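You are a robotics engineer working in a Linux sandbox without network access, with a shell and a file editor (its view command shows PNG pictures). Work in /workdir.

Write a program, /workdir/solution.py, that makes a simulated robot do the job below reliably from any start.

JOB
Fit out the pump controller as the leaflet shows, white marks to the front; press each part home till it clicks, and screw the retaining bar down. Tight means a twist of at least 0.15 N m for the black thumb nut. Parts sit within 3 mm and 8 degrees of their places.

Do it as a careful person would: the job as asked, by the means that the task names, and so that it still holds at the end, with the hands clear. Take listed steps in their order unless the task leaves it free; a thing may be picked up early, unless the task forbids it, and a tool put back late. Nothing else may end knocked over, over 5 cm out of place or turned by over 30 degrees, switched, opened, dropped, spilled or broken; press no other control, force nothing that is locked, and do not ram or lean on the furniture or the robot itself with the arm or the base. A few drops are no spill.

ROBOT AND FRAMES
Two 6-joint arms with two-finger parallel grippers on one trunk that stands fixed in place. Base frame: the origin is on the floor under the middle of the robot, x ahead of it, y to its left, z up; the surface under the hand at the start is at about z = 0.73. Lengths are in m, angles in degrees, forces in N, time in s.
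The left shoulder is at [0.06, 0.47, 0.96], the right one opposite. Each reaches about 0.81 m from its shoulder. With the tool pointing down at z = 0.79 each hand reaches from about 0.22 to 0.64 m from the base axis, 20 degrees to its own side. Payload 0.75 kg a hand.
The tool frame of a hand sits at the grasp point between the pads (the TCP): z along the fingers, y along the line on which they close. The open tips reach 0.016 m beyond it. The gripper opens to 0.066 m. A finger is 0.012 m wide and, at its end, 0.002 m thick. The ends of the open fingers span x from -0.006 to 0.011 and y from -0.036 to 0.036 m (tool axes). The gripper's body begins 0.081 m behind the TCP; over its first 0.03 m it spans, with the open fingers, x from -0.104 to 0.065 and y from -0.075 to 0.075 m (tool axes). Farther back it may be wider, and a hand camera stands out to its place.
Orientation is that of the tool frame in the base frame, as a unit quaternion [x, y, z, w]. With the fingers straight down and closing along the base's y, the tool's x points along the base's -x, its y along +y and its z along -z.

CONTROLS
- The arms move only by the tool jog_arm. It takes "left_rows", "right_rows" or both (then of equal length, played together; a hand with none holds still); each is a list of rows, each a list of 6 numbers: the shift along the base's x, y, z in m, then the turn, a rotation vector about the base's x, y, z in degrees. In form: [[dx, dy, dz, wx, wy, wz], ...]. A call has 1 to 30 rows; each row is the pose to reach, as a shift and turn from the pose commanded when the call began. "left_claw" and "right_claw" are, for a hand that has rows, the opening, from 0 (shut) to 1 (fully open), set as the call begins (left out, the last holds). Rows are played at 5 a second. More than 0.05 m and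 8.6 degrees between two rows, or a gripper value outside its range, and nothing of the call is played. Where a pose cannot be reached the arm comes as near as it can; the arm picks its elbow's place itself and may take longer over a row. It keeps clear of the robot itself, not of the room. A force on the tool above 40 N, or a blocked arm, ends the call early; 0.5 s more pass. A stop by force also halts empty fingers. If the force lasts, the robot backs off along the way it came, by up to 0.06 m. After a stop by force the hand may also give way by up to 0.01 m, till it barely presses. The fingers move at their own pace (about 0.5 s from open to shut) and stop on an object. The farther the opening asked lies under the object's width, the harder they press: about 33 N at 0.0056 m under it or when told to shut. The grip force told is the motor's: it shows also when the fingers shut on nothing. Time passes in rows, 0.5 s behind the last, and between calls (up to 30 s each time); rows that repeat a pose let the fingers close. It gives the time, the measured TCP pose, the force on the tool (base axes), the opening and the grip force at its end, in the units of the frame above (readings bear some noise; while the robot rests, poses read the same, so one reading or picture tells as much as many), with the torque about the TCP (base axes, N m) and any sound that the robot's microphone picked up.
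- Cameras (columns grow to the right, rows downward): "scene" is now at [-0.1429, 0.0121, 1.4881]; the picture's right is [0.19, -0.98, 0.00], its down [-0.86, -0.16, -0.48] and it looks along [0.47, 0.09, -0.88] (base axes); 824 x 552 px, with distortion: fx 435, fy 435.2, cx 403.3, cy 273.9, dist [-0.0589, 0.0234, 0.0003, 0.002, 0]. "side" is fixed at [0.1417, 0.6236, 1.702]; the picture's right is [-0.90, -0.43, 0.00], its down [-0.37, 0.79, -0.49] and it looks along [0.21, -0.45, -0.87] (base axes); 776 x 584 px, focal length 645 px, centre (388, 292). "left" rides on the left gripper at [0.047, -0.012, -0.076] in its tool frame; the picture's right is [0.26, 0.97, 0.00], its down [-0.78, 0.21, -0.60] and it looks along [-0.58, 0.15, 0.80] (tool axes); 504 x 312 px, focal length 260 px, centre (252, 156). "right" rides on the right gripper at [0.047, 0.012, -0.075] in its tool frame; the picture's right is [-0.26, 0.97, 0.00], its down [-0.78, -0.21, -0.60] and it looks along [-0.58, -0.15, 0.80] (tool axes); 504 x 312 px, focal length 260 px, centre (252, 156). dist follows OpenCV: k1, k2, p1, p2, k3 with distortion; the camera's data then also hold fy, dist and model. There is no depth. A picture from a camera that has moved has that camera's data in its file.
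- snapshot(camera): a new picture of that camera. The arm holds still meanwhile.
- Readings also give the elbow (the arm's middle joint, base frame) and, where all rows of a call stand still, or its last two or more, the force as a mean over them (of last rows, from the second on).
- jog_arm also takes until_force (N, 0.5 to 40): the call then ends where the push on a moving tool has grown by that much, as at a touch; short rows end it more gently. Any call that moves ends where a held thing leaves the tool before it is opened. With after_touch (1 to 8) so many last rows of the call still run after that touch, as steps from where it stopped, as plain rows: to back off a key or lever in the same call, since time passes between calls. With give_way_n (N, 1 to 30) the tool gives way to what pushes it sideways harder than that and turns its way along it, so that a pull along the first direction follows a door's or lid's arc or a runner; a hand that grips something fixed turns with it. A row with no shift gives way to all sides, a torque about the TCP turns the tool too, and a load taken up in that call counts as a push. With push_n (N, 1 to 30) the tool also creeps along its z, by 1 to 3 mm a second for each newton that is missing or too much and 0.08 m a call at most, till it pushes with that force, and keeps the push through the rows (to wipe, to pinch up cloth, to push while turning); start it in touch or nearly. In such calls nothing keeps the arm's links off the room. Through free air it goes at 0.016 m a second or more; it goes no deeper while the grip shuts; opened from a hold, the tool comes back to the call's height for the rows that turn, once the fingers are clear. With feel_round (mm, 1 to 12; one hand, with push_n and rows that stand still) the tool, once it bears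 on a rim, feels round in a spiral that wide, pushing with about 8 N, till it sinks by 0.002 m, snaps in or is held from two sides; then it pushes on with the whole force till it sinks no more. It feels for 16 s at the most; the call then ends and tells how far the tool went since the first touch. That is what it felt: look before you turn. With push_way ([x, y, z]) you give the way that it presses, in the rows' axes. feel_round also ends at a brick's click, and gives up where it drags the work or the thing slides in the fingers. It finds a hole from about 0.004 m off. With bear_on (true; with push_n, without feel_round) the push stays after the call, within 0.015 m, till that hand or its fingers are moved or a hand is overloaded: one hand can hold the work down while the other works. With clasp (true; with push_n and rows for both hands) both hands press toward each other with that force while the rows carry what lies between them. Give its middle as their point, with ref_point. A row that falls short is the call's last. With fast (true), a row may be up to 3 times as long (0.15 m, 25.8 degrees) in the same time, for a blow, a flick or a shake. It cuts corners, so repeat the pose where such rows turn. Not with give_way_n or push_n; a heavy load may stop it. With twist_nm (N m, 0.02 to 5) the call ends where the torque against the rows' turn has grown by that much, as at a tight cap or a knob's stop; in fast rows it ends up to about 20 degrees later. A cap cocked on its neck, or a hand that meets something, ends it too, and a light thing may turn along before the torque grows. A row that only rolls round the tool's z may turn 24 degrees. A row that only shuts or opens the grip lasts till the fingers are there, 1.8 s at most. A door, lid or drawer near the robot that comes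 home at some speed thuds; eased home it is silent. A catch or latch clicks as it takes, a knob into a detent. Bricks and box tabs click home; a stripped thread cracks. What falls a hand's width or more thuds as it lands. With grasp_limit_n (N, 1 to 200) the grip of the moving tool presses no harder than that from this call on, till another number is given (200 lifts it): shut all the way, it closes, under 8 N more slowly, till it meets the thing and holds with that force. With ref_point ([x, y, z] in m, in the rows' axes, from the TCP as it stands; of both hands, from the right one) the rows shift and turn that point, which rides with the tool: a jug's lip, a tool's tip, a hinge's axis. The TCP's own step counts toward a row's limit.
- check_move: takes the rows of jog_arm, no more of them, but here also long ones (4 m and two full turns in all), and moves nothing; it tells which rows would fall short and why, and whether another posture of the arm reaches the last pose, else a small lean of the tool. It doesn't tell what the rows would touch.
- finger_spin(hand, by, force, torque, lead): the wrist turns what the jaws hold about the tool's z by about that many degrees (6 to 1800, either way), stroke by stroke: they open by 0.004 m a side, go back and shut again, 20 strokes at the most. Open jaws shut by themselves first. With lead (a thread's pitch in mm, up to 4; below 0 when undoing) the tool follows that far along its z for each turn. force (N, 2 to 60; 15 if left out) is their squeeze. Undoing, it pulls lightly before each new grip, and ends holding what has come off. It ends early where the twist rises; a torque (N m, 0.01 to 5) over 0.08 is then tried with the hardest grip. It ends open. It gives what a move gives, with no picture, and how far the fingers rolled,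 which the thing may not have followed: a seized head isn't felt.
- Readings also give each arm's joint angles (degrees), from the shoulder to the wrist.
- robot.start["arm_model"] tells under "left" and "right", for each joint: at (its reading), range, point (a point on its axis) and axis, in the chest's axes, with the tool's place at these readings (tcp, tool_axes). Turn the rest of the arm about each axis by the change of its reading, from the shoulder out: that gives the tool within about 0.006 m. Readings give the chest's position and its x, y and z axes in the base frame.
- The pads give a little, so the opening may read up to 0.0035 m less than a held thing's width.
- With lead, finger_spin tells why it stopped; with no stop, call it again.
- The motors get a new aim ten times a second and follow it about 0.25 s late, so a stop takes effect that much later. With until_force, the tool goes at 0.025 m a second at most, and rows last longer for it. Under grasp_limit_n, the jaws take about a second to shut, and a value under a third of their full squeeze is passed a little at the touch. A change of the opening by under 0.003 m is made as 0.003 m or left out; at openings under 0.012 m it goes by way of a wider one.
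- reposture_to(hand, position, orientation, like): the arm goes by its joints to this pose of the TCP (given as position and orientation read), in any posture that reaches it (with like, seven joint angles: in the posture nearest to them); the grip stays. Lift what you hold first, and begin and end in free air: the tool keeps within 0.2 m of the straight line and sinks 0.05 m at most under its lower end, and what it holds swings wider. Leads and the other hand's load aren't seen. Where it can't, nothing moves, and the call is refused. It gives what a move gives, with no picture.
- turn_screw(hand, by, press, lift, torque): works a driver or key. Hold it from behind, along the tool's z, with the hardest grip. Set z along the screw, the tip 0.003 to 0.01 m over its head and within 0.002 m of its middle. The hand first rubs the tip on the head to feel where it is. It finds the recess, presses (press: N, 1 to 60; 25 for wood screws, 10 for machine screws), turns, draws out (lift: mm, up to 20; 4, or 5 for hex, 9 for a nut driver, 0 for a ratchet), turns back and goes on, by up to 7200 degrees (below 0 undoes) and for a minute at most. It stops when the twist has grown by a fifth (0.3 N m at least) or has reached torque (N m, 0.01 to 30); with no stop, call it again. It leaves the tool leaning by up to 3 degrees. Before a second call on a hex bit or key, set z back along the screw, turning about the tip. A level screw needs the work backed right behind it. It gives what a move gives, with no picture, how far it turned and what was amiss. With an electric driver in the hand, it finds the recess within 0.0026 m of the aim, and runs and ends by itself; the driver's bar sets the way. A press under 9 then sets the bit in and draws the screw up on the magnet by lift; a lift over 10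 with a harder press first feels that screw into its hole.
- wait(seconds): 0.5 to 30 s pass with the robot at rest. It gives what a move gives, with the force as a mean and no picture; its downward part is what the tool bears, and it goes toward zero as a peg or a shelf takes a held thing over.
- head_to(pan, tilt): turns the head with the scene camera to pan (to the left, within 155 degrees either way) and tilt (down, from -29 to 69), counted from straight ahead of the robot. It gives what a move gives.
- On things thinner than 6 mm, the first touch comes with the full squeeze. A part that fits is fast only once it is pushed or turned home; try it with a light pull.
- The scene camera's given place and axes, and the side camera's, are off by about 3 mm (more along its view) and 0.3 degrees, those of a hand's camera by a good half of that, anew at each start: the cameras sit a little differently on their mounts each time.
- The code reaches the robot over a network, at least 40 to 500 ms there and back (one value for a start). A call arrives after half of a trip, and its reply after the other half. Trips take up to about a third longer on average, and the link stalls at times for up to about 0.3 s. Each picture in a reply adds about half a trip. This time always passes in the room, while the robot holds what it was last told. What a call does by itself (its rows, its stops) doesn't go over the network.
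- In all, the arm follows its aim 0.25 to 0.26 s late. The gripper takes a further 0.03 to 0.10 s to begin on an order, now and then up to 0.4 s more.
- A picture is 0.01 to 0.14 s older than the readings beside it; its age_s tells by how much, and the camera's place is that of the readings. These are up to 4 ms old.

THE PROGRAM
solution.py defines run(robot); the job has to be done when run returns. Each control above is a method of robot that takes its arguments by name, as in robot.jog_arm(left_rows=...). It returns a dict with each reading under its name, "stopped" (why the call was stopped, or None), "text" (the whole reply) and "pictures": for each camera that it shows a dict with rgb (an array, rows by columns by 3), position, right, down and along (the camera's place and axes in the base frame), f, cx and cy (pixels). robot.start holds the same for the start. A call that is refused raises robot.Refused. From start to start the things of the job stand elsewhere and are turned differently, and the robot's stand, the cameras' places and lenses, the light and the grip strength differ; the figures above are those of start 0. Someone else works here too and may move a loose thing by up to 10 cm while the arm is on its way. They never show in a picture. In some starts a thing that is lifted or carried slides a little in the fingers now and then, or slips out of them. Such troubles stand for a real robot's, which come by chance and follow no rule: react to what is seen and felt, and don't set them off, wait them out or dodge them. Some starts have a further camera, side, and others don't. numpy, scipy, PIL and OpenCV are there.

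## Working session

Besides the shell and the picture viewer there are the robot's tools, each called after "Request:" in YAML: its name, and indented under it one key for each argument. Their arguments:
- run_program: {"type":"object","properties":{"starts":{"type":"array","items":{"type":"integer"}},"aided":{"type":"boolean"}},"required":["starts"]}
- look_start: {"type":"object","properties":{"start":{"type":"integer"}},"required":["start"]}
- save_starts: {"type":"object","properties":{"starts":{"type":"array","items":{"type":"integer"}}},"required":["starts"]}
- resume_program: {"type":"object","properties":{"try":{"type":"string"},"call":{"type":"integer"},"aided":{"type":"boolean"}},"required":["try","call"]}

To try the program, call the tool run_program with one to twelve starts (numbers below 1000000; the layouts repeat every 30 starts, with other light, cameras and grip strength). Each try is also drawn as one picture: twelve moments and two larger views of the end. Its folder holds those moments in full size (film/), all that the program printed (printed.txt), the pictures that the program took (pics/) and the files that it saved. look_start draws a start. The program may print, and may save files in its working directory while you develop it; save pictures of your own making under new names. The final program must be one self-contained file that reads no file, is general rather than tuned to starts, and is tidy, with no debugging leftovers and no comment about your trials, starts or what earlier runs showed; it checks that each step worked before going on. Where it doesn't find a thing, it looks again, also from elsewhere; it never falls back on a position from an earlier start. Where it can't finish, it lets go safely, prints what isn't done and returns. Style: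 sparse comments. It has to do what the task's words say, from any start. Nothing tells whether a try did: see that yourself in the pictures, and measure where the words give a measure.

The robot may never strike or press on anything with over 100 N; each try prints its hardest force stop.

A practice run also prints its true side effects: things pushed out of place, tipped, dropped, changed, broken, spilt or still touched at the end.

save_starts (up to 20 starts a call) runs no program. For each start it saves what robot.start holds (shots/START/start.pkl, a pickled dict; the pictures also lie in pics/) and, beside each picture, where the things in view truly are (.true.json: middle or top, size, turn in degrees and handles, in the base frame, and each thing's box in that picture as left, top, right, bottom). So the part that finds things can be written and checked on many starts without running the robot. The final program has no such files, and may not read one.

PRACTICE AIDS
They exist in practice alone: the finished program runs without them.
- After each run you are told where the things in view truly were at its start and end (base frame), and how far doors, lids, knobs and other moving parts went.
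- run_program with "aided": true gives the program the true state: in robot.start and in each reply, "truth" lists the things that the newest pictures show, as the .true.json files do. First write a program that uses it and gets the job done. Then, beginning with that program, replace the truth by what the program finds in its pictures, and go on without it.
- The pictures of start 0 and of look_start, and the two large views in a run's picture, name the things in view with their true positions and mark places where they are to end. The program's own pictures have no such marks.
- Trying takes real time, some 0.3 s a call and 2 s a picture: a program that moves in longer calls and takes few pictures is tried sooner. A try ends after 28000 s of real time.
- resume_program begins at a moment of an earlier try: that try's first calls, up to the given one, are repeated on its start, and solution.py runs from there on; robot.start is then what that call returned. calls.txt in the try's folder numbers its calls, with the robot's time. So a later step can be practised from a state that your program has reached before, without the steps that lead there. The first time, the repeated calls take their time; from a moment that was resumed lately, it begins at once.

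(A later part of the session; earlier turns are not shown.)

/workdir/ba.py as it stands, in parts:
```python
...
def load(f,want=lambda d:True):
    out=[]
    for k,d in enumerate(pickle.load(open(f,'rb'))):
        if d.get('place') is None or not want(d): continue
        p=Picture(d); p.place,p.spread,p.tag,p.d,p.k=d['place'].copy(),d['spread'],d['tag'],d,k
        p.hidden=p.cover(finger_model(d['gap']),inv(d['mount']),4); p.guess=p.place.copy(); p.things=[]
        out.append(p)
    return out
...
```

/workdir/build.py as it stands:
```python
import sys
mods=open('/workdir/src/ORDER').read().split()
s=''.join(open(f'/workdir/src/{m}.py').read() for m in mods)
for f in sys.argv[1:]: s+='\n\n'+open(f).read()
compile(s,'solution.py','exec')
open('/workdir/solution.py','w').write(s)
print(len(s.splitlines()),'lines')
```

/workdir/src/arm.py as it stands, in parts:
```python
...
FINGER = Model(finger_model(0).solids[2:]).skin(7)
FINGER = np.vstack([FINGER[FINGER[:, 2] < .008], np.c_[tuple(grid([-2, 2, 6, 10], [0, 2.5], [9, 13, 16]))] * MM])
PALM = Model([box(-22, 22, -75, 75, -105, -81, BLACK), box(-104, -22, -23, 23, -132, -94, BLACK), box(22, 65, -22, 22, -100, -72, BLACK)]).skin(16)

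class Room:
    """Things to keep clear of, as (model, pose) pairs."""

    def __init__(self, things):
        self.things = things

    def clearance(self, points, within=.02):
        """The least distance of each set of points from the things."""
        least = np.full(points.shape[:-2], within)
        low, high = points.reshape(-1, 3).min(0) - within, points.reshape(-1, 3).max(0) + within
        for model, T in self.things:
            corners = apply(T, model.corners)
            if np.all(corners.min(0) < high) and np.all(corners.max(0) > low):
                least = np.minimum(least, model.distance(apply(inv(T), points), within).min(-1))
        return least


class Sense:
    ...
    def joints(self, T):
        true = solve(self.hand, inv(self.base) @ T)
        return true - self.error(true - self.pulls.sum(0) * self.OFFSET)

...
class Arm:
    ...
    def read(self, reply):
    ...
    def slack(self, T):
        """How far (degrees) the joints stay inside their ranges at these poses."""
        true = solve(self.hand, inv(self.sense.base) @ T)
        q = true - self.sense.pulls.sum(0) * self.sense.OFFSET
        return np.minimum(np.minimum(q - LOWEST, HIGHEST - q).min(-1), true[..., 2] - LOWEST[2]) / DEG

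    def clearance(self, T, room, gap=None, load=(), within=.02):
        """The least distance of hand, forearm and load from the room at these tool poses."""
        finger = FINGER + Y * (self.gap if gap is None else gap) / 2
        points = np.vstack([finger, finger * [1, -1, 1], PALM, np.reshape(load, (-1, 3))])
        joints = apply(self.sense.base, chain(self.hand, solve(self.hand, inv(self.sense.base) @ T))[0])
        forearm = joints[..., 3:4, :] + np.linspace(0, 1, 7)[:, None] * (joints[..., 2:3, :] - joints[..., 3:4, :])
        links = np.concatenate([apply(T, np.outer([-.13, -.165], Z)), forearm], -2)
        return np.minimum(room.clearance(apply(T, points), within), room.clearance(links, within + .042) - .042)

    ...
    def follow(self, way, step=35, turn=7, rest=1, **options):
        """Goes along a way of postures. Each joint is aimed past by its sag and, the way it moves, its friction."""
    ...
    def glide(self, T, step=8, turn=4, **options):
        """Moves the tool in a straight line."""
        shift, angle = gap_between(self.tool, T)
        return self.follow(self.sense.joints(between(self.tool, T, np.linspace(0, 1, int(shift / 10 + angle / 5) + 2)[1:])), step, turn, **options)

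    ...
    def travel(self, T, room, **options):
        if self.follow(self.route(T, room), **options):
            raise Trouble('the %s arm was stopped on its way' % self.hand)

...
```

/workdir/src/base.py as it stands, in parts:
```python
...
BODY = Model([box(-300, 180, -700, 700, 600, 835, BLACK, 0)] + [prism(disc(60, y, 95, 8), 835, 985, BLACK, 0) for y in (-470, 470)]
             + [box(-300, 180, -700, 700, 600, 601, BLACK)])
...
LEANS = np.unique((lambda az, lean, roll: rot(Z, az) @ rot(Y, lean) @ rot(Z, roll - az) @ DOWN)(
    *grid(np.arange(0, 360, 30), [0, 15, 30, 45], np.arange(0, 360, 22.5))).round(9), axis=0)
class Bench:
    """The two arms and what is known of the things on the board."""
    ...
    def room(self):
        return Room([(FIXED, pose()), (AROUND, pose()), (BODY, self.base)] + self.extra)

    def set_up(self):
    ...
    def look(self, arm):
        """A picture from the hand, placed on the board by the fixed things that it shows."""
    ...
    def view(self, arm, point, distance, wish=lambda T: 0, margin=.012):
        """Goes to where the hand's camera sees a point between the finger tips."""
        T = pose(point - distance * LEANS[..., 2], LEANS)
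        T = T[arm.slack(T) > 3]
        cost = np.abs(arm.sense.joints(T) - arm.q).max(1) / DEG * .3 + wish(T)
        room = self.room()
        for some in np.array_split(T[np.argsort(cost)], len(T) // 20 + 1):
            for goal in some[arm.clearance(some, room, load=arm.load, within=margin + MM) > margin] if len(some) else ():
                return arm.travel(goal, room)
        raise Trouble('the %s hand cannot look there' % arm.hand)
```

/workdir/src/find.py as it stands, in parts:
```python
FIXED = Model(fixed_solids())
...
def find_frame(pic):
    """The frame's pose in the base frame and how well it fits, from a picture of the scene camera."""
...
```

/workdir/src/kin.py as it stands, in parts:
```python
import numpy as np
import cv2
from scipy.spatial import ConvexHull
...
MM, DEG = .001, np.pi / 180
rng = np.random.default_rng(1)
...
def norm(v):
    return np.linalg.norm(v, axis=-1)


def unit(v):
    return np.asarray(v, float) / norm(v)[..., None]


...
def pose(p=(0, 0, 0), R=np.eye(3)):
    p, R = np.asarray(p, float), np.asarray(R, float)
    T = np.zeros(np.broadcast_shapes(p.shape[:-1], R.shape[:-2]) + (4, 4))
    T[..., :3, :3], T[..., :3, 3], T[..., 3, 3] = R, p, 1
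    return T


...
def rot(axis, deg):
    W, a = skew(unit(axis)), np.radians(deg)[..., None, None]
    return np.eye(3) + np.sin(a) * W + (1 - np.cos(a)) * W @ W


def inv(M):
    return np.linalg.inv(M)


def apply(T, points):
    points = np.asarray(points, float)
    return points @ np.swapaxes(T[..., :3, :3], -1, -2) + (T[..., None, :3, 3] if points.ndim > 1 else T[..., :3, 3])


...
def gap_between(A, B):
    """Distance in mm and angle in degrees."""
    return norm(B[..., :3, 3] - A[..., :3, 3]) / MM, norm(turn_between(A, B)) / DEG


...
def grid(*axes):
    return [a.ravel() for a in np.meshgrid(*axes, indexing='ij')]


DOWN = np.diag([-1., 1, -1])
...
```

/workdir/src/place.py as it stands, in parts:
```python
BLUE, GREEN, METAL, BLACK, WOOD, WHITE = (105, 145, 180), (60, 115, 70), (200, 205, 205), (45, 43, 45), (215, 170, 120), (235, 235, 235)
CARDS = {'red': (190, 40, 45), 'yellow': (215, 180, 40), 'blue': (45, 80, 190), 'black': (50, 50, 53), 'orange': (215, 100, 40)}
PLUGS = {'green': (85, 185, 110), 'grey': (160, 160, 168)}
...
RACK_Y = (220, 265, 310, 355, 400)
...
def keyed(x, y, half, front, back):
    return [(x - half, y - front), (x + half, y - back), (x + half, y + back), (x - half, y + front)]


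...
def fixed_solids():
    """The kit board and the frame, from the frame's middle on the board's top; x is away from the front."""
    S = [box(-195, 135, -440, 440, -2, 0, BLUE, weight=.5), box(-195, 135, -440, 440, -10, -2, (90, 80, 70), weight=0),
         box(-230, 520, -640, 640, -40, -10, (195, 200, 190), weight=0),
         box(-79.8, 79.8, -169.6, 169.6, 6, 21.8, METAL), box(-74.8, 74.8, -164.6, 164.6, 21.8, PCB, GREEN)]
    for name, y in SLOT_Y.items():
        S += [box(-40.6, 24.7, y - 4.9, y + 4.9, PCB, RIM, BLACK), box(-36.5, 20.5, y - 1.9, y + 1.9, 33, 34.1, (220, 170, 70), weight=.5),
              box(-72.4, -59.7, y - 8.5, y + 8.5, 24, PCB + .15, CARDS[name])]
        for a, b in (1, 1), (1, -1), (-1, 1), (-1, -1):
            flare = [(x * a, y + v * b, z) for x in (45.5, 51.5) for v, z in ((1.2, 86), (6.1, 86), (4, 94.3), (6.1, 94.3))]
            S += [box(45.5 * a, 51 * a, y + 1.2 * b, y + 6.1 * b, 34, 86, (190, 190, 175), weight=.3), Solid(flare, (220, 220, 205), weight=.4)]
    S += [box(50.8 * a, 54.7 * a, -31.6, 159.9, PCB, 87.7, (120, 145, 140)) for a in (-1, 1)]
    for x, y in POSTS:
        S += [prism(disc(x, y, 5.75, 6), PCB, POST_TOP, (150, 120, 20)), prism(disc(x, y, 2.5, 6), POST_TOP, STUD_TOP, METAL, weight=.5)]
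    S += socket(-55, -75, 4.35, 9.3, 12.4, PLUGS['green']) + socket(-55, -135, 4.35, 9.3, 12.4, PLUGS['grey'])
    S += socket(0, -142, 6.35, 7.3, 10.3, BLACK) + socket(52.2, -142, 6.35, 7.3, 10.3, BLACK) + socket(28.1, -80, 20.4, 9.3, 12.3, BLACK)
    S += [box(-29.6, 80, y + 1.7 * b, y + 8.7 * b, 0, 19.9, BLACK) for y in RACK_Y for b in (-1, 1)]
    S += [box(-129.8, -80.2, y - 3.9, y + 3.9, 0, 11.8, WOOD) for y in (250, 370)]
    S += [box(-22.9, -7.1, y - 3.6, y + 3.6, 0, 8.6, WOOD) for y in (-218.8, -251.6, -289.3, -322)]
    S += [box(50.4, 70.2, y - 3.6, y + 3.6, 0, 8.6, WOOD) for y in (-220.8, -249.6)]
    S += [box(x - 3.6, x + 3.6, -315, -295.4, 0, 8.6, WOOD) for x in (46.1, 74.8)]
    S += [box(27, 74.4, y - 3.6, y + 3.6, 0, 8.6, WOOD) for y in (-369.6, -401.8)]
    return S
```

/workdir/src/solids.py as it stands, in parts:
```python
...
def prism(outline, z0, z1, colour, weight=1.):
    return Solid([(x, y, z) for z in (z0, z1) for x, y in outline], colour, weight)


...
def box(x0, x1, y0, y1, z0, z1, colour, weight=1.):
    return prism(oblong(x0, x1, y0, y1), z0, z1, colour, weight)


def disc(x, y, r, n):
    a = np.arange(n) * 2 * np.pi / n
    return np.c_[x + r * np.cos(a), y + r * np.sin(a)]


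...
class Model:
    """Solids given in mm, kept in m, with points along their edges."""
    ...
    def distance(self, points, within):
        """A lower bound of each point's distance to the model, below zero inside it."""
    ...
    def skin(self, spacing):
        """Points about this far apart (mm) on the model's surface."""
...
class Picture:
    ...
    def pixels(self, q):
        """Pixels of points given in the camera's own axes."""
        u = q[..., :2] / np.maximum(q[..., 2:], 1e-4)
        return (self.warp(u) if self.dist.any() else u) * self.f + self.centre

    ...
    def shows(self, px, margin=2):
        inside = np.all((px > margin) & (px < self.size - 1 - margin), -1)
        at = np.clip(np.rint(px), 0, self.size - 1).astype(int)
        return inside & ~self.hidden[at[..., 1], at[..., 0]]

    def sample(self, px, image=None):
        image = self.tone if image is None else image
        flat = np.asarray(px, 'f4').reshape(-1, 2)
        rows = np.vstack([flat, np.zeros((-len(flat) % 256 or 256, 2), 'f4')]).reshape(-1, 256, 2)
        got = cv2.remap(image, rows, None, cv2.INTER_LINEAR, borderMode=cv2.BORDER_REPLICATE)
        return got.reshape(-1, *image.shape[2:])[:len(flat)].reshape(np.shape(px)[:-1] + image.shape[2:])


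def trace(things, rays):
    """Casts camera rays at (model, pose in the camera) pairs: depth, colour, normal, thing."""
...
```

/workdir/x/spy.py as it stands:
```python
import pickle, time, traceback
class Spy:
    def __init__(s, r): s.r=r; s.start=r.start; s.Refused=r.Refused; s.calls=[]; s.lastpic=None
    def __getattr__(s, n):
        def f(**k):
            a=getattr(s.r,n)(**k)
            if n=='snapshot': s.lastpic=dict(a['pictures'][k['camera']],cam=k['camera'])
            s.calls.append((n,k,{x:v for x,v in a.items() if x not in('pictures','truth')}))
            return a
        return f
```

View /workdir/v/a.png

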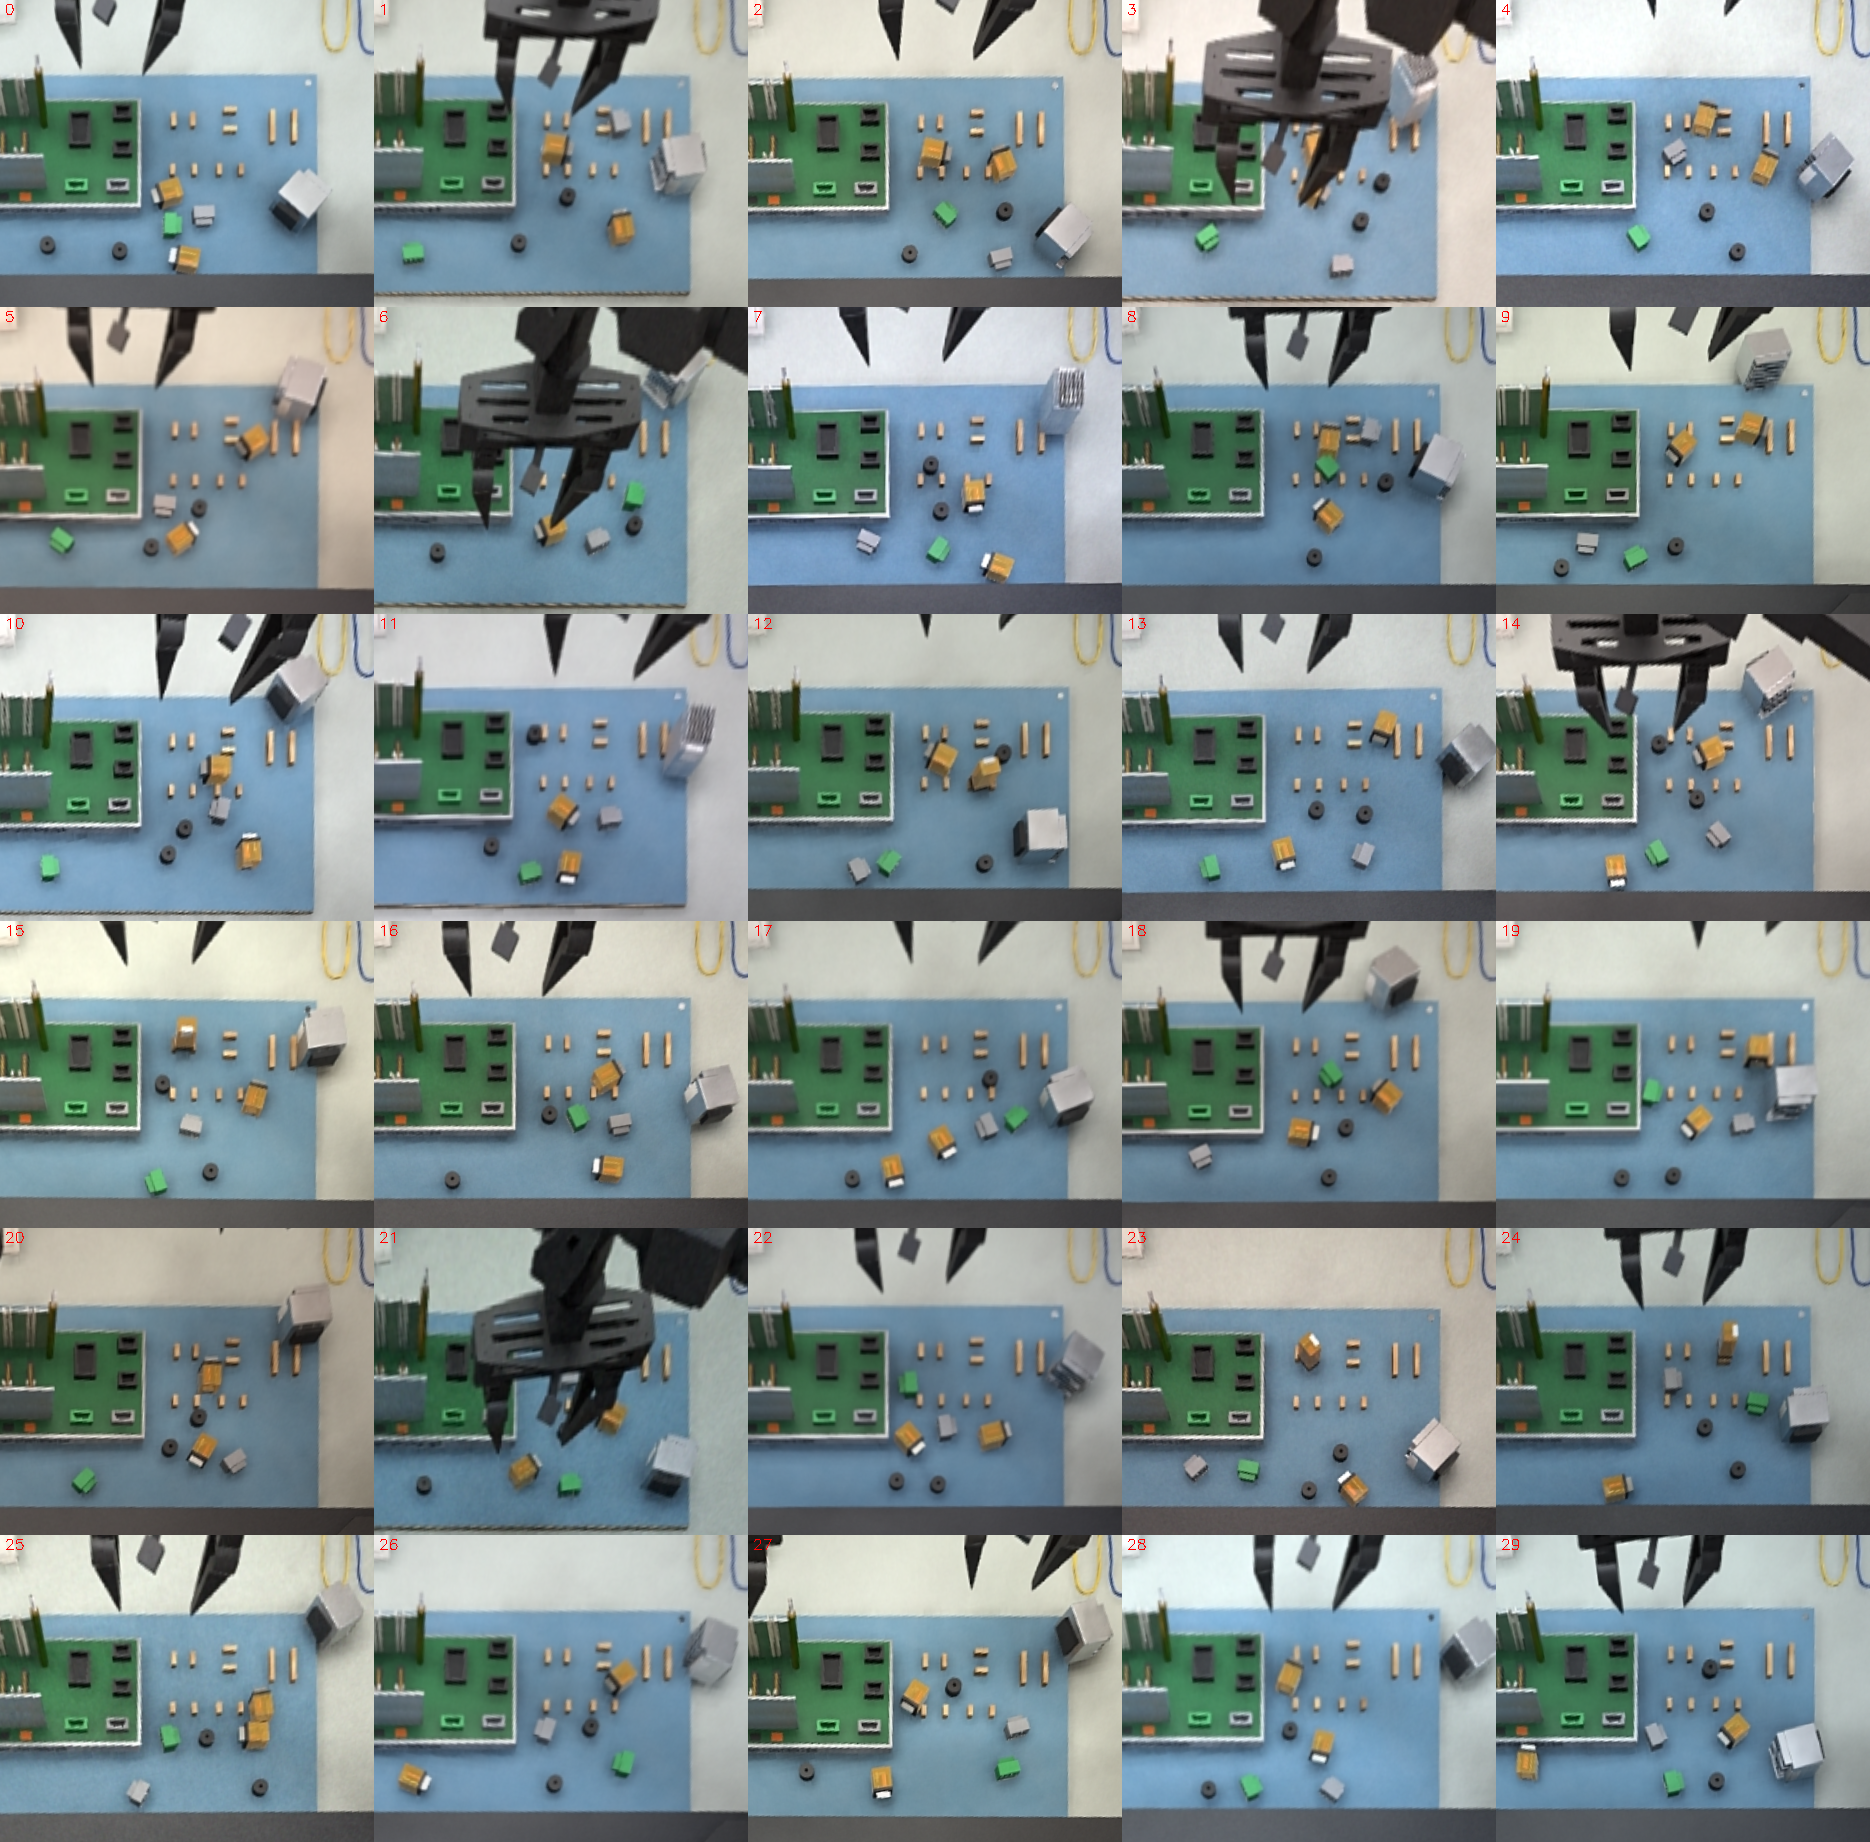

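```bash
cd /workdir; python - <<'E'
import json
for s in range(30):
    th={}
    for cam in('scene','side','left','right'):
        try: t=json.load(open(f'shots/{s}/pics/000_{cam}.true.json'))
        except FileNotFoundError: continue
        for a in (t['things'] if isinstance(t,dict) else t): th[a['name'],tuple(a['centre'])]=a
    out=[]
    for t in th.values():
        n=t['name']
        if any(w in n for w in('terminal','relay','supply','nut')):
            h=round((t['foot_top_z'][1]-t['foot_top_z'][0])*1000)
            if not(t['foot_top_z'][0]==.74 and (t['tilt'],h) in((90,16),(90,21),(0,14),(90,40))): out.append(f"{n.split()[-2][:4]}{n.split()[-1][:3]} t{t['tilt']} {t['foot_top_z']}")
    print(s,out)
E
```

```text
0 []
1 []
2 []
3 ['suppmod t2 [0.74, 0.805]']
4 ['suppmod t80 [0.729, 0.787]']
5 []
6 []
7 ['suppmod t3 [0.739, 0.804]']
8 []
9 ['suppmod t79 [0.728, 0.782]']
10 []
11 ['suppmod t2 [0.74, 0.804]']
12 ['amberel t3 [0.74, 0.784]']
13 ['suppmod t97 [0.729, 0.783]']
14 []
15 ['amberel t0 [0.741, 0.784]']
16 ['suppmod t86 [0.729, 0.783]']
17 []
18 ['suppmod t100 [0.729, 0.786]']
19 []
20 []
21 []
22 ['suppmod t84 [0.729, 0.788]']
23 ['amberel t5 [0.739, 0.785]']
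24 ['amberel t0 [0.741, 0.784]']
25 ['suppmod t100 [0.729, 0.786]']
26 ['suppmod t78 [0.728, 0.783]']
27 ['suppmod t103 [0.729, 0.788]']
28 ['suppmod t96 [0.729, 0.781]']
29 []
```

```bash
cd /workdir; cat > src/parts.py <<'E'


PAD_X, TIP = 3.8 * MM, 15.15 * MM
UPRIGHT, ON_FRONT, ON_BACK, ON_LEFT, ON_RIGHT, ON_TOP = np.eye(3), rot(Y, -90), rot(Y, 90), rot(X, -90), rot(X, 90), rot(X, 180)


class Kind:
    """A part's shape in its seated axes, the faces it may rest on with their oddness, and the ways to grip it."""

    def __init__(self, solids, centre, faces, grips, depths, yaws=np.arange(0, 360, 15)):
        self.model, self.centre, self.faces, self.yaws = Model(solids), np.array(centre) * MM, faces, yaws
        self.skin = self.model.skin(6)
        self.radius = norm(self.skin - self.centre).max()
        self.grips, self.depths = grips, depths

    @functools.cached_property
    def holds(self):
        """Tool poses in the part's axes, with the width gripped and a cost for each."""
        poses, widths, costs = [], [], []
        for axis, point, width, cost in self.grips:
            side, angle, depth = grid([-1, 1], np.arange(0, 360, 7.5), np.arange(len(self.depths)))
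            y, z = np.outer(side, axis), rot(axis, angle) @ -Z
            T = pose(np.array(point) * MM, np.stack([np.cross(y, z), y, z], -1))
            T = T @ pose(np.outer(np.array(self.depths)[depth] * MM - TIP, Z) - PAD_X * X)
            free = self.model.distance(apply(T, hand_points((width + 4) * MM)), MM).min(-1) > 0
            poses += [T[free]]
            widths += [width * MM] * free.sum()
            costs += [cost + (depth[free] / (len(self.depths) - 1)) ** 2 * 2.5]
        return np.concatenate(poses), np.array(widths), np.concatenate(costs)

    def resting(self, R, place):
        """Poses turned by R with the centre over a place and the lowest point at its height."""
        corners = (self.model.corners - self.centre) @ np.swapaxes(R, -1, -2)
        return pose(place - R @ self.centre - corners[..., 2:].min(-2) * Z, R)


def plug_kind(colour):
    solids = [box(-7.7, 7.7, -15.35, 15.35, 0, 17.6, colour), prism(keyed(0, 0, 4, 9, 12.1), -8.2, 0, colour),
              box(-8, -5, -14, 14, 17, 18, WHITE, weight=.5)]
    faces = [(ON_FRONT, 0), (UPRIGHT, .02), (ON_BACK, .04), (ON_TOP, .05), (ON_LEFT, .05), (ON_RIGHT, .05)]
    return Kind(solids, (0, 0, 7.5), faces, [(Y, (0, 0, 9.5), 31, 0), (X, (0, 0, 9.5), 16, .5)], (7, 5, 3))


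def card_kind(colour):
    solids = [box(-49.9, 49.9, -1, 1, 0, 88.1, (25, 75, 45)), box(-30, 21.6, -6.8, 6.8, 85, 105.8, colour),
              box(-30.4, -20.8, -7.4, 7.4, 92.2, 106.8, WHITE)]
    grips = [(Y, (x, 0, 96), 14, cost) for x, cost in ((-4, 0), (-13, .5), (9, .5))] + [(X, (-4.4, 0, 99), 52, 6)]
    return Kind(solids, (-1, 0, 58), [(rot(X, 86.2), 0), (rot(X, -86.2), 0)], grips, (9, 6))


AMBER, STEEL = (185, 135, 60), (185, 185, 190)
RELAY = Kind([box(-10.2, 10.2, -13.75, 13.75, 5.1, 34.6, AMBER), box(-10.35, 10.35, -13.9, 13.9, 0, 5.1, BLACK),
              prism(keyed(0, 0, 6.1, 7, 10.1), -8.2, 0, METAL), box(-10.6, -5, -8, 8, 29, 35.2, WHITE, weight=.5)], (0, 0, 15),
             [(ON_FRONT, 0), (UPRIGHT, .02), (ON_BACK, .04), (ON_TOP, .05), (ON_LEFT, .05), (ON_RIGHT, .05)],
             [(Y, (0, 0, 18), 28, 0), (X, (0, 0, 18), 21, .5)], (8, 5.5, 3))
SUPPLY = Kind([box(-28.85, 28.85, -19.75, 19.75, 0, 44.6, STEEL), box(-18.8, 28, -19.4, 19.4, 44.6, 54.9, STEEL),
               prism(keyed(0, 0, 20, 9, 12), -8.2, 0, BLACK), box(-29.2, -21, -12, 12, 29.9, 45.4, WHITE, weight=.5)], (0, 0, 24),
              [(ON_LEFT, 0), (UPRIGHT, .02), (ON_RIGHT, .02), (ON_FRONT, .05), (ON_BACK, .05), (ON_TOP, .05)],
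              [(Y, (0, 0, 25), 40, 0), (X, (0, 0, 25), 58, 1)], (10, 6, 3))
BAR = Kind([box(-9, 9, -102, 102, 0, 8, (215, 215, 220))] + [prism(disc(0, y, 3.2, 8), -.05, 8.05, BLACK) for y in (-92, 92)], (0, 0, 4),
           [(UPRIGHT, 0), (ON_FRONT, .05)], [(X, (0, y, 4), 18, (y / 25) ** 2) for y in range(-64, 65, 16)], (4.5, 3), np.arange(0, 180, 5))
NUT = Kind([prism(disc(0, 0, 11.5, 20), 0, 13, (55, 55, 58)), prism(disc(0, 0, 2.7, 8), -.05, 13.05, (10, 10, 10))], (0, 0, 6.5),
           [(UPRIGHT, 0)], [(rot(Z, a) @ Y, (0, 0, 7.5), 23, 0) for a in range(0, 180, 15)], (5, 3), np.zeros(1))
E
python - <<'E'
s=open('/workdir/src/kin.py').read()
s=s.replace("import numpy as np\n","import functools\n\nimport numpy as np\n",1)
open('/workdir/src/kin.py','w').write(s)
s=open('/workdir/src/arm.py').read()
s=s.replace("""

class Room:""","""

def hand_points(gap):
    finger = FINGER + Y * gap / 2
    return np.vstack([finger, finger * [1, -1, 1], PALM])


class Room:""")
s=s.replace("""        finger = FINGER + Y * (self.gap if gap is None else gap) / 2
        points = np.vstack([finger, finger * [1, -1, 1], PALM, np.reshape(load, (-1, 3))])
""","""        points = np.vstack([hand_points(self.gap if gap is None else gap), np.reshape(load, (-1, 3))])
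""")
open('/workdir/src/arm.py','w').write(s)
E
echo kin solids place arm parts find base > src/ORDER
cat >> src/find.py <<'E'


def seen_from(camera, things):
    return [(model, inv(camera) @ T) for model, T in things]


def blobs(pic, things):
    """For each look of part, the likeliest places on the board where the picture shows more than the known things."""
    cell = 2 * MM
    x, y = np.meshgrid(np.arange(-.22, .25, cell), np.arange(-.56, .56, cell), indexing='ij')
    q = apply(inv(pic.place), np.stack([x, y, x * 0 + .012], -1))
    px = pic.pixels(q)
    shown = pic.shows(px) & (q[..., 2] > .02)
    due = np.zeros(q.shape, 'f4')
    due[shown] = np.nan_to_num(np.vstack([trace(seen_from(pic.place, things), rays)[1] for rays in np.array_split(unit(q[shown]), 8)]))
    tone = np.log(pic.sample(px, cv2.GaussianBlur(pic.rgb.astype('f4'), (0, 0), .7)) + 12)
    board, table = (cv2.erode(np.all(due == colour, -1).astype('u1'), np.ones((3, 3))) > 0 for colour in (BLUE, TABLE))
    if board.sum() < 500:
        return {}
    tone -= np.median(tone[board], 0) - np.log(np.add(BLUE, 12))
    strange = np.zeros(x.shape, 'f4')
    for ground in board, table:
        if ground.any():
            usual = np.median(tone[ground], 0)
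            off = np.where(ground[..., None], tone - usual, rng.normal(size=tone.shape) * .3)
            off -= (cv2.medianBlur(np.clip(off * 128 + 128, 0, 255).astype('u1'), 61) - 128.) / 128
            light = off.mean(-1)
            strange += ground * np.clip(np.hypot(norm(off - light[..., None]) / .12, light / .3) - .6, 0, 1)
    r, g, b = np.moveaxis(tone, -1, 0)

    def above(value, limit, width):
        return np.clip((value - limit) / width + .5, 0, 1)

    green, amber, dark = above(g - np.maximum(r, b), .2, .15), above(r - b, .62, .25), above(-tone.max(-1), -4.62, .2)
    plain = (1 - above(np.abs(r - b - .03), .28, .15)) * (1 - green)
    fresh = np.maximum(strange, shown * ~board * ~table * above(norm(tone - np.log(due + 12)), .8, .3) * .5)
    looks = {'green': (green * fresh, 9, .5), 'amber': (amber * fresh, 11, .3), 'grey': (plain * (1 - dark) * strange, 9, 1.2),
             'steel': ((1 - green) * (1 - amber) * (1 - .5 * dark) * strange, 24, .5), 'black': (dark * plain * fresh, 8, 1.2)}
    found = {}
    for name, (share, radius, apart) in looks.items():
        inner, outer = (cv2.GaussianBlur(share.astype('f4'), (0, 0), k * radius * MM / cell) for k in (.55, 1.4))
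        match = inner - apart * outer
        tops = np.flatnonzero((match > .1) & (match == cv2.dilate(match, np.ones((radius + 1,) * 2))))
        found[name] = [(np.array([x.flat[i], y.flat[i], 0]), match.flat[i]) for i in tops[np.argsort(-match.flat[tops])][:6]]
    return found
E
python - <<'E'
s=open('/workdir/src/place.py').read()
s=s.replace("(195, 200, 190), weight=0","TABLE, weight=0").replace("CARDS = {","TABLE = (195, 200, 190)\nCARDS = {")
open('/workdir/src/place.py','w').write(s)
E
cat > t.py <<'E'
from devlib import *
import json
LOOK={'green terminal plug':'green','grey terminal plug':'grey','amber relay':'amber','supply module':'steel','black thumb nut':'black'}
print({n:len(k.holds[0]) for n,k in dict(plug=plug_kind(BLACK),card=card_kind(BLACK),relay=RELAY,supply=SUPPLY,bar=BAR,nut=NUT).items()},len(hand_points(0)))
card=card_kind(BLACK)
for s in range(0,30):
    st=pickle.load(open(f'shots/{s}/start.pkl','rb')); p=Picture(st['pictures']['scene'])
    th=json.load(open(f'shots/{s}/pics/000_scene.true.json')); th=th['things'] if isinstance(th,dict) else th
    F=np.array([t for t in th if t['name']=='controller frame'][0]['centre'])
    fr,sc=find_frame(p)
    if sc<.4: continue
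    p.place=inv(fr)@p.told; t0=time.time()
    B=blobs(p,[(FIXED,pose()),(BODY,inv(fr))]+[(card.model,pose([.025,y*MM,0])) for y in RACK_Y]+[(BAR.model,pose([-.105,.31,.012]))]); out=''
    for n,l in LOOK.items():
        C=np.array([np.array(t['centre'])-F for t in th if t['name']==n]).reshape(-1,3)
        out+=f' |{l}:'
        for c,v in B[l][:len(C)+2]:
            d=norm(C[:,:2]-c[:2]).min()/MM if len(C) else 99; out+=f' {v:.2f}'+(f'({d:.0f})' if d<30 else 'x')
    print(s,out)
print(time.time()-t0)
E
python t.py
```

```text
{'plug': 576, 'card': 708, 'relay': 576, 'supply': 576, 'bar': 1728, 'nut': 2304} 674
0  |green: 0.74(0) 0.35x 0.33x |grey: 0.44x 0.42x 0.38x |amber: 0.78(10) 0.69(9) 0.41x 0.40x |steel: 0.71(21) 0.52x 0.51x |black: 0.44x 0.42(1) 0.37x 0.37(1)
1  |green: 0.75(2) 0.35x 0.33x |grey: 0.46x 0.40x 0.39x |amber: 0.78(4) 0.72(7) 0.40x 0.40x |steel: 0.71(9) 0.60x 0.59x |black: 0.52(1) 0.43x 0.42x 0.39x
2  |green: 0.75(1) 0.33x 0.32x |grey: 0.40(4) 0.36x 0.35x |amber: 0.80(2) 0.76(9) 0.41x 0.39x |steel: 0.56x 0.56x 0.52x |black: 0.53(1) 0.35x 0.33x 0.29x
3  |green: 0.73(0) 0.34x 0.33x |grey: 0.44x 0.43x 0.43x |amber: 0.26x 0.23x |steel: 0.64x 0.60x 0.57x |black: 0.48(1) 0.47(2) 0.41x 0.41x
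4  |green: 0.75(1) 0.34x 0.33x |grey: 0.49x 0.36(7) 0.34x |amber: 0.72(0) 0.60(1) 0.40x 0.38x |steel: 0.58x 0.56(27) 0.52x |black: 0.47(0) 0.45(0) 0.36x 0.36x
5  |green: 0.74(1) 0.34x 0.32x |grey: 0.40(1) 0.36x 0.33x |amber: 0.73(4) 0.62(11) 0.40x 0.40x |steel: 0.65(5) 0.59x 0.53x |black: 0.53x 0.35x 0.35x 0.34x
6  |green: 0.73(1) 0.39x 0.33x |grey: 0.43x 0.43x 0.42x |amber: 0.49(10) 0.40x 0.36x |steel: 0.63x 0.60x 0.55x |black: 0.53(2) 0.44x 0.43x 0.41x
7  |green: 0.72(2) 0.33x 0.32x |grey: 0.45x 0.39(1) 0.38x |amber: 0.74(8) 0.71(13) 0.41x 0.41x |steel: 0.58x 0.51x 0.45x |black: 0.51(1) 0.36(2) 0.34x 0.32x
8  |green: 0.71(4) 0.37x 0.35x |grey: 0.41x 0.39(4) 0.37x |amber: 0.80(4) 0.76(1) 0.41x 0.41x |steel: 0.59x 0.57(17) 0.55x |black: 0.53(1) 0.48(0) 0.35x 0.34x
9  |green: 0.74(1) 0.33x 0.33x |grey: 0.41x 0.40x 0.37(3) |amber: 0.73(8) 0.67(12) 0.41x 0.40x |steel: 0.59x 0.58x 0.56x |black: 0.43(1) 0.36x 0.35x 0.35x
10  |green: 0.73(1) 0.34x 0.32x |grey: 0.44x 0.44x 0.41(1) |amber: 0.72(2) 0.70(10) 0.39x 0.38x |steel: 0.62x 0.53x 0.45x |black: 0.53(1) 0.40x 0.39(1) 0.34x
11  |green: 0.74(3) 0.33x 0.27x |grey: 0.49x 0.45x 0.44(1) |amber: 0.73(9) 0.71(12) 0.40x 0.39x |steel: 0.59x 0.52x 0.50x |black: 0.48(2) 0.47(1) 0.39x 0.37x
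12  |green: 0.73(1) 0.36x 0.33x |grey: 0.42(2) 0.40x 0.36x |amber: 0.71(8) 0.35x 0.35x 0.35x |steel: 0.73(25) 0.52x 0.50x |black: 0.51(1) 0.42(0) 0.40x 0.35x
13  |green: 0.74(1) 0.33x 0.31x |grey: 0.42x 0.41(2) 0.34x |amber: 0.72(12) 0.68(17) 0.41x 0.39x |steel: 0.51x 0.51x 0.50x |black: 0.46(2) 0.44(1) 0.38x 0.33x
14  |green: 0.74(1) 0.34x 0.34x |grey: 0.43x 0.41x 0.41x |amber: 0.73(10) 0.63(13) 0.41x 0.41x |steel: 0.55x 0.54x 0.51x |black: 0.49(2) 0.42(0) 0.42x 0.37x
15  |green: 0.74(1) 0.35x 0.35x |grey: 0.46x 0.40(3) 0.36x |amber: 0.78(3) 0.41x 0.40x 0.40x |steel: 0.55x 0.53(20) 0.51x |black: 0.44(3) 0.39(0) 0.37x 0.33x
16  |green: 0.73(2) 0.38x 0.34x |grey: 0.43x 0.37x 0.36(6) |amber: 0.80(9) 0.78(4) 0.41x 0.41x |steel: 0.59x 0.52x 0.47(22) |black: 0.48(0) 0.39x 0.38x 0.35x
17  |green: 0.74(0) 0.34x 0.33x |grey: 0.44x 0.43x 0.39(2) |amber: 0.76(10) 0.75(10) 0.41x 0.41x |steel: 0.60(22) 0.54x 0.51x |black: 0.51(1) 0.38x 0.34x 0.34x
18  |green: 0.72(1) 0.34x 0.34x |grey: 0.43x 0.39x 0.35(4) |amber: 0.81(6) 0.78(7) 0.41x 0.41x |steel: 0.61x 0.58x 0.56x |black: 0.42(1) 0.41(1) 0.37x 0.37x
19  |green: 0.74(1) 0.33x 0.33x |grey: 0.44x 0.41(5) 0.35x |amber: 0.72(13) 0.67(13) 0.40x 0.40x |steel: 0.71(17) 0.50x 0.46x |black: 0.52(1) 0.44x 0.41(1) 0.39x
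20  |green: 0.73(1) 0.41x 0.33x |grey: 0.43x 0.41x 0.39(4) |amber: 0.79(3) 0.77(13) 0.41x 0.40x |steel: 0.58(8) 0.51x 0.44x |black: 0.49(1) 0.49(1) 0.35x 0.34x
22  |green: 0.73(1) 0.36x 0.34x |grey: 0.43x 0.40(5) 0.39x |amber: 0.76(6) 0.76(12) 0.41x 0.41x |steel: 0.49(28) 0.47x 0.47x |black: 0.39(1) 0.37x 0.35x 0.32(1)
23  |green: 0.74(1) 0.38x 0.34x |grey: 0.40x 0.39(6) 0.34x |amber: 0.65(6) 0.48(21) 0.41x 0.40x |steel: 0.68(17) 0.53x 0.42x |black: 0.41(1) 0.38x 0.32x 0.30x
24  |green: 0.72(1) 0.39x 0.34x |grey: 0.42x 0.36(9) 0.35x |amber: 0.76(5) 0.41x 0.41x 0.40x |steel: 0.66(20) 0.58x 0.54x |black: 0.51(1) 0.46(1) 0.39x 0.39x
25  |green: 0.74(1) 0.34x 0.34x |grey: 0.42(2) 0.38x 0.37x |amber: 0.78(2) 0.77(9) 0.41x 0.40x |steel: 0.58x 0.51x 0.48x |black: 0.48(1) 0.44(1) 0.40x 0.35x
26  |green: 0.74(1) 0.32x 0.31x |grey: 0.43x 0.40(3) 0.37x |amber: 0.73(9) 0.71(13) 0.40x 0.40x |steel: 0.54x 0.49x 0.46x |black: 0.53(1) 0.36x 0.35x 0.34x
27  |green: 0.73(1) 0.34x 0.32x |grey: 0.41x 0.40x 0.39(5) |amber: 0.77(13) 0.77(11) 0.40x 0.39x |steel: 0.57x 0.53x 0.53x |black: 0.48(1) 0.38x 0.36x 0.35x
28  |green: 0.75(2) 0.34x 0.34x |grey: 0.45(1) 0.44x 0.36x |amber: 0.74(3) 0.71(13) 0.41x 0.39x |steel: 0.59x 0.56x 0.50x |black: 0.45(1) 0.43(1) 0.35x 0.34x
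29  |green: 0.74(2) 0.35x 0.34x |grey: 0.40(4) 0.39x 0.32x |amber: 0.77(12) 0.77(3) 0.41x 0.41x |steel: 0.72(13) 0.59x 0.57x |black: 0.52(1) 0.50x 0.39(1) 0.36x
0.6334340572357178
```

```bash
cd /workdir; python - <<'E'
s=open('src/base.py').read()
s=s.replace("T = pose(point - distance * LEANS[..., 2], LEANS)","T = pose(point - distance * (LEANS @ [-.15, 0, 1]), LEANS)")
open('src/base.py','w').write(s)
E
cat > x/collect.py <<'E'
def run(robot):
    spy=Spy(robot); b=Bench(spy); out=[]; t0=time.time()
    b.extra=[(Model([box(-30,80,205,412,0,108,BLACK),box(-116,-94,205,415,0,22,BLACK)]),pose())]
    def keep(p,tag,arm=None): out.append(dict(spy.lastpic,tag=tag,place=getattr(p,'place',None),spread=getattr(p,'spread',None),mount=arm and arm.sense.mount,gap=arm and arm.gap))
    try:
        b.set_up(); keep(None,'scene'); out[-1]['base']=b.base
        truth=spy.truth; truth=truth['things'] if isinstance(truth,dict) else truth
        F=[t for t in truth if t['name']=='controller frame'][0]['centre']; o=np.array([F[0],F[1],.74]); out[-1]['things']=truth
        loose=[(t['name'],np.array(t['centre'])-o,t) for t in truth if any(w in t['name'] for w in('terminal','relay','supply','nut'))]
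        for n,c,t in loose:
            r=max(t['size'])*600; b.extra.append((Model([box(-r,r,-r,r,0,(t['foot_top_z'][1]-.74)*1000,BLACK)]),pose([c[0],c[1],0])))
        arm=b.arms['right']
        def steep(T): return 100*(T[:,:3,:3]@unit([-.3,0,1]))[:,2]
        for pt,d in (((0,-.1,.03),.14),):
            b.view(arm,np.array(pt),d,steep,.025); p=b.look(arm); keep(p,'cal',arm); print('cal',round(p.fit.score,2),round(p.fit.surprise,1))
        for n,c,t in sorted(loose,key=lambda l:-l[1][1]):
            try: b.view(arm,c,.11 if 'supply' in n else .075,steep,.015)
            except Trouble as e: print(e); continue
            p=b.look(arm); keep(p,n,arm); out[-1]['c']=c; out[-1]['things']=spy.truth; out[-1]['truth']=t; out[-1]['o']=o
        for pt in ((0,-.1,.13),(.02,-.1,.13),(.02,-.11,.11),(.015,-.113,.11),(.015,-.111,.112)):
            T=pose(pt,DOWN if arm.slack(pose(pt,DOWN))>4 else rot(Y,-40)@DOWN)
            if pt[0]==0: arm.travel(T,b.room())
            else: arm.glide(T)
            e=[np.round(gap_between(arm.tool,T),1)]
            for k in range(3): arm.follow([arm.sense.joints(T)],step=8,turn=3); e.append(np.round(gap_between(arm.tool,T),1))
            print(*e)
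    except Exception: traceback.print_exc()
    pickle.dump(out,open('pics.pkl','wb'))
    print([(i,c[2]['stopped']) for i,c in enumerate(spy.calls) if c[2]['stopped']],len(spy.calls),arm.reply['time'],round(time.time()-t0),time.ctime(t0))
E
sed -i "s/            s.calls.append/            if 'truth' in a: s.truth=a['truth']\n            s.calls.append/" x/spy.py
python build.py x/spy.py x/collect.py
```

```text
955 lines
```

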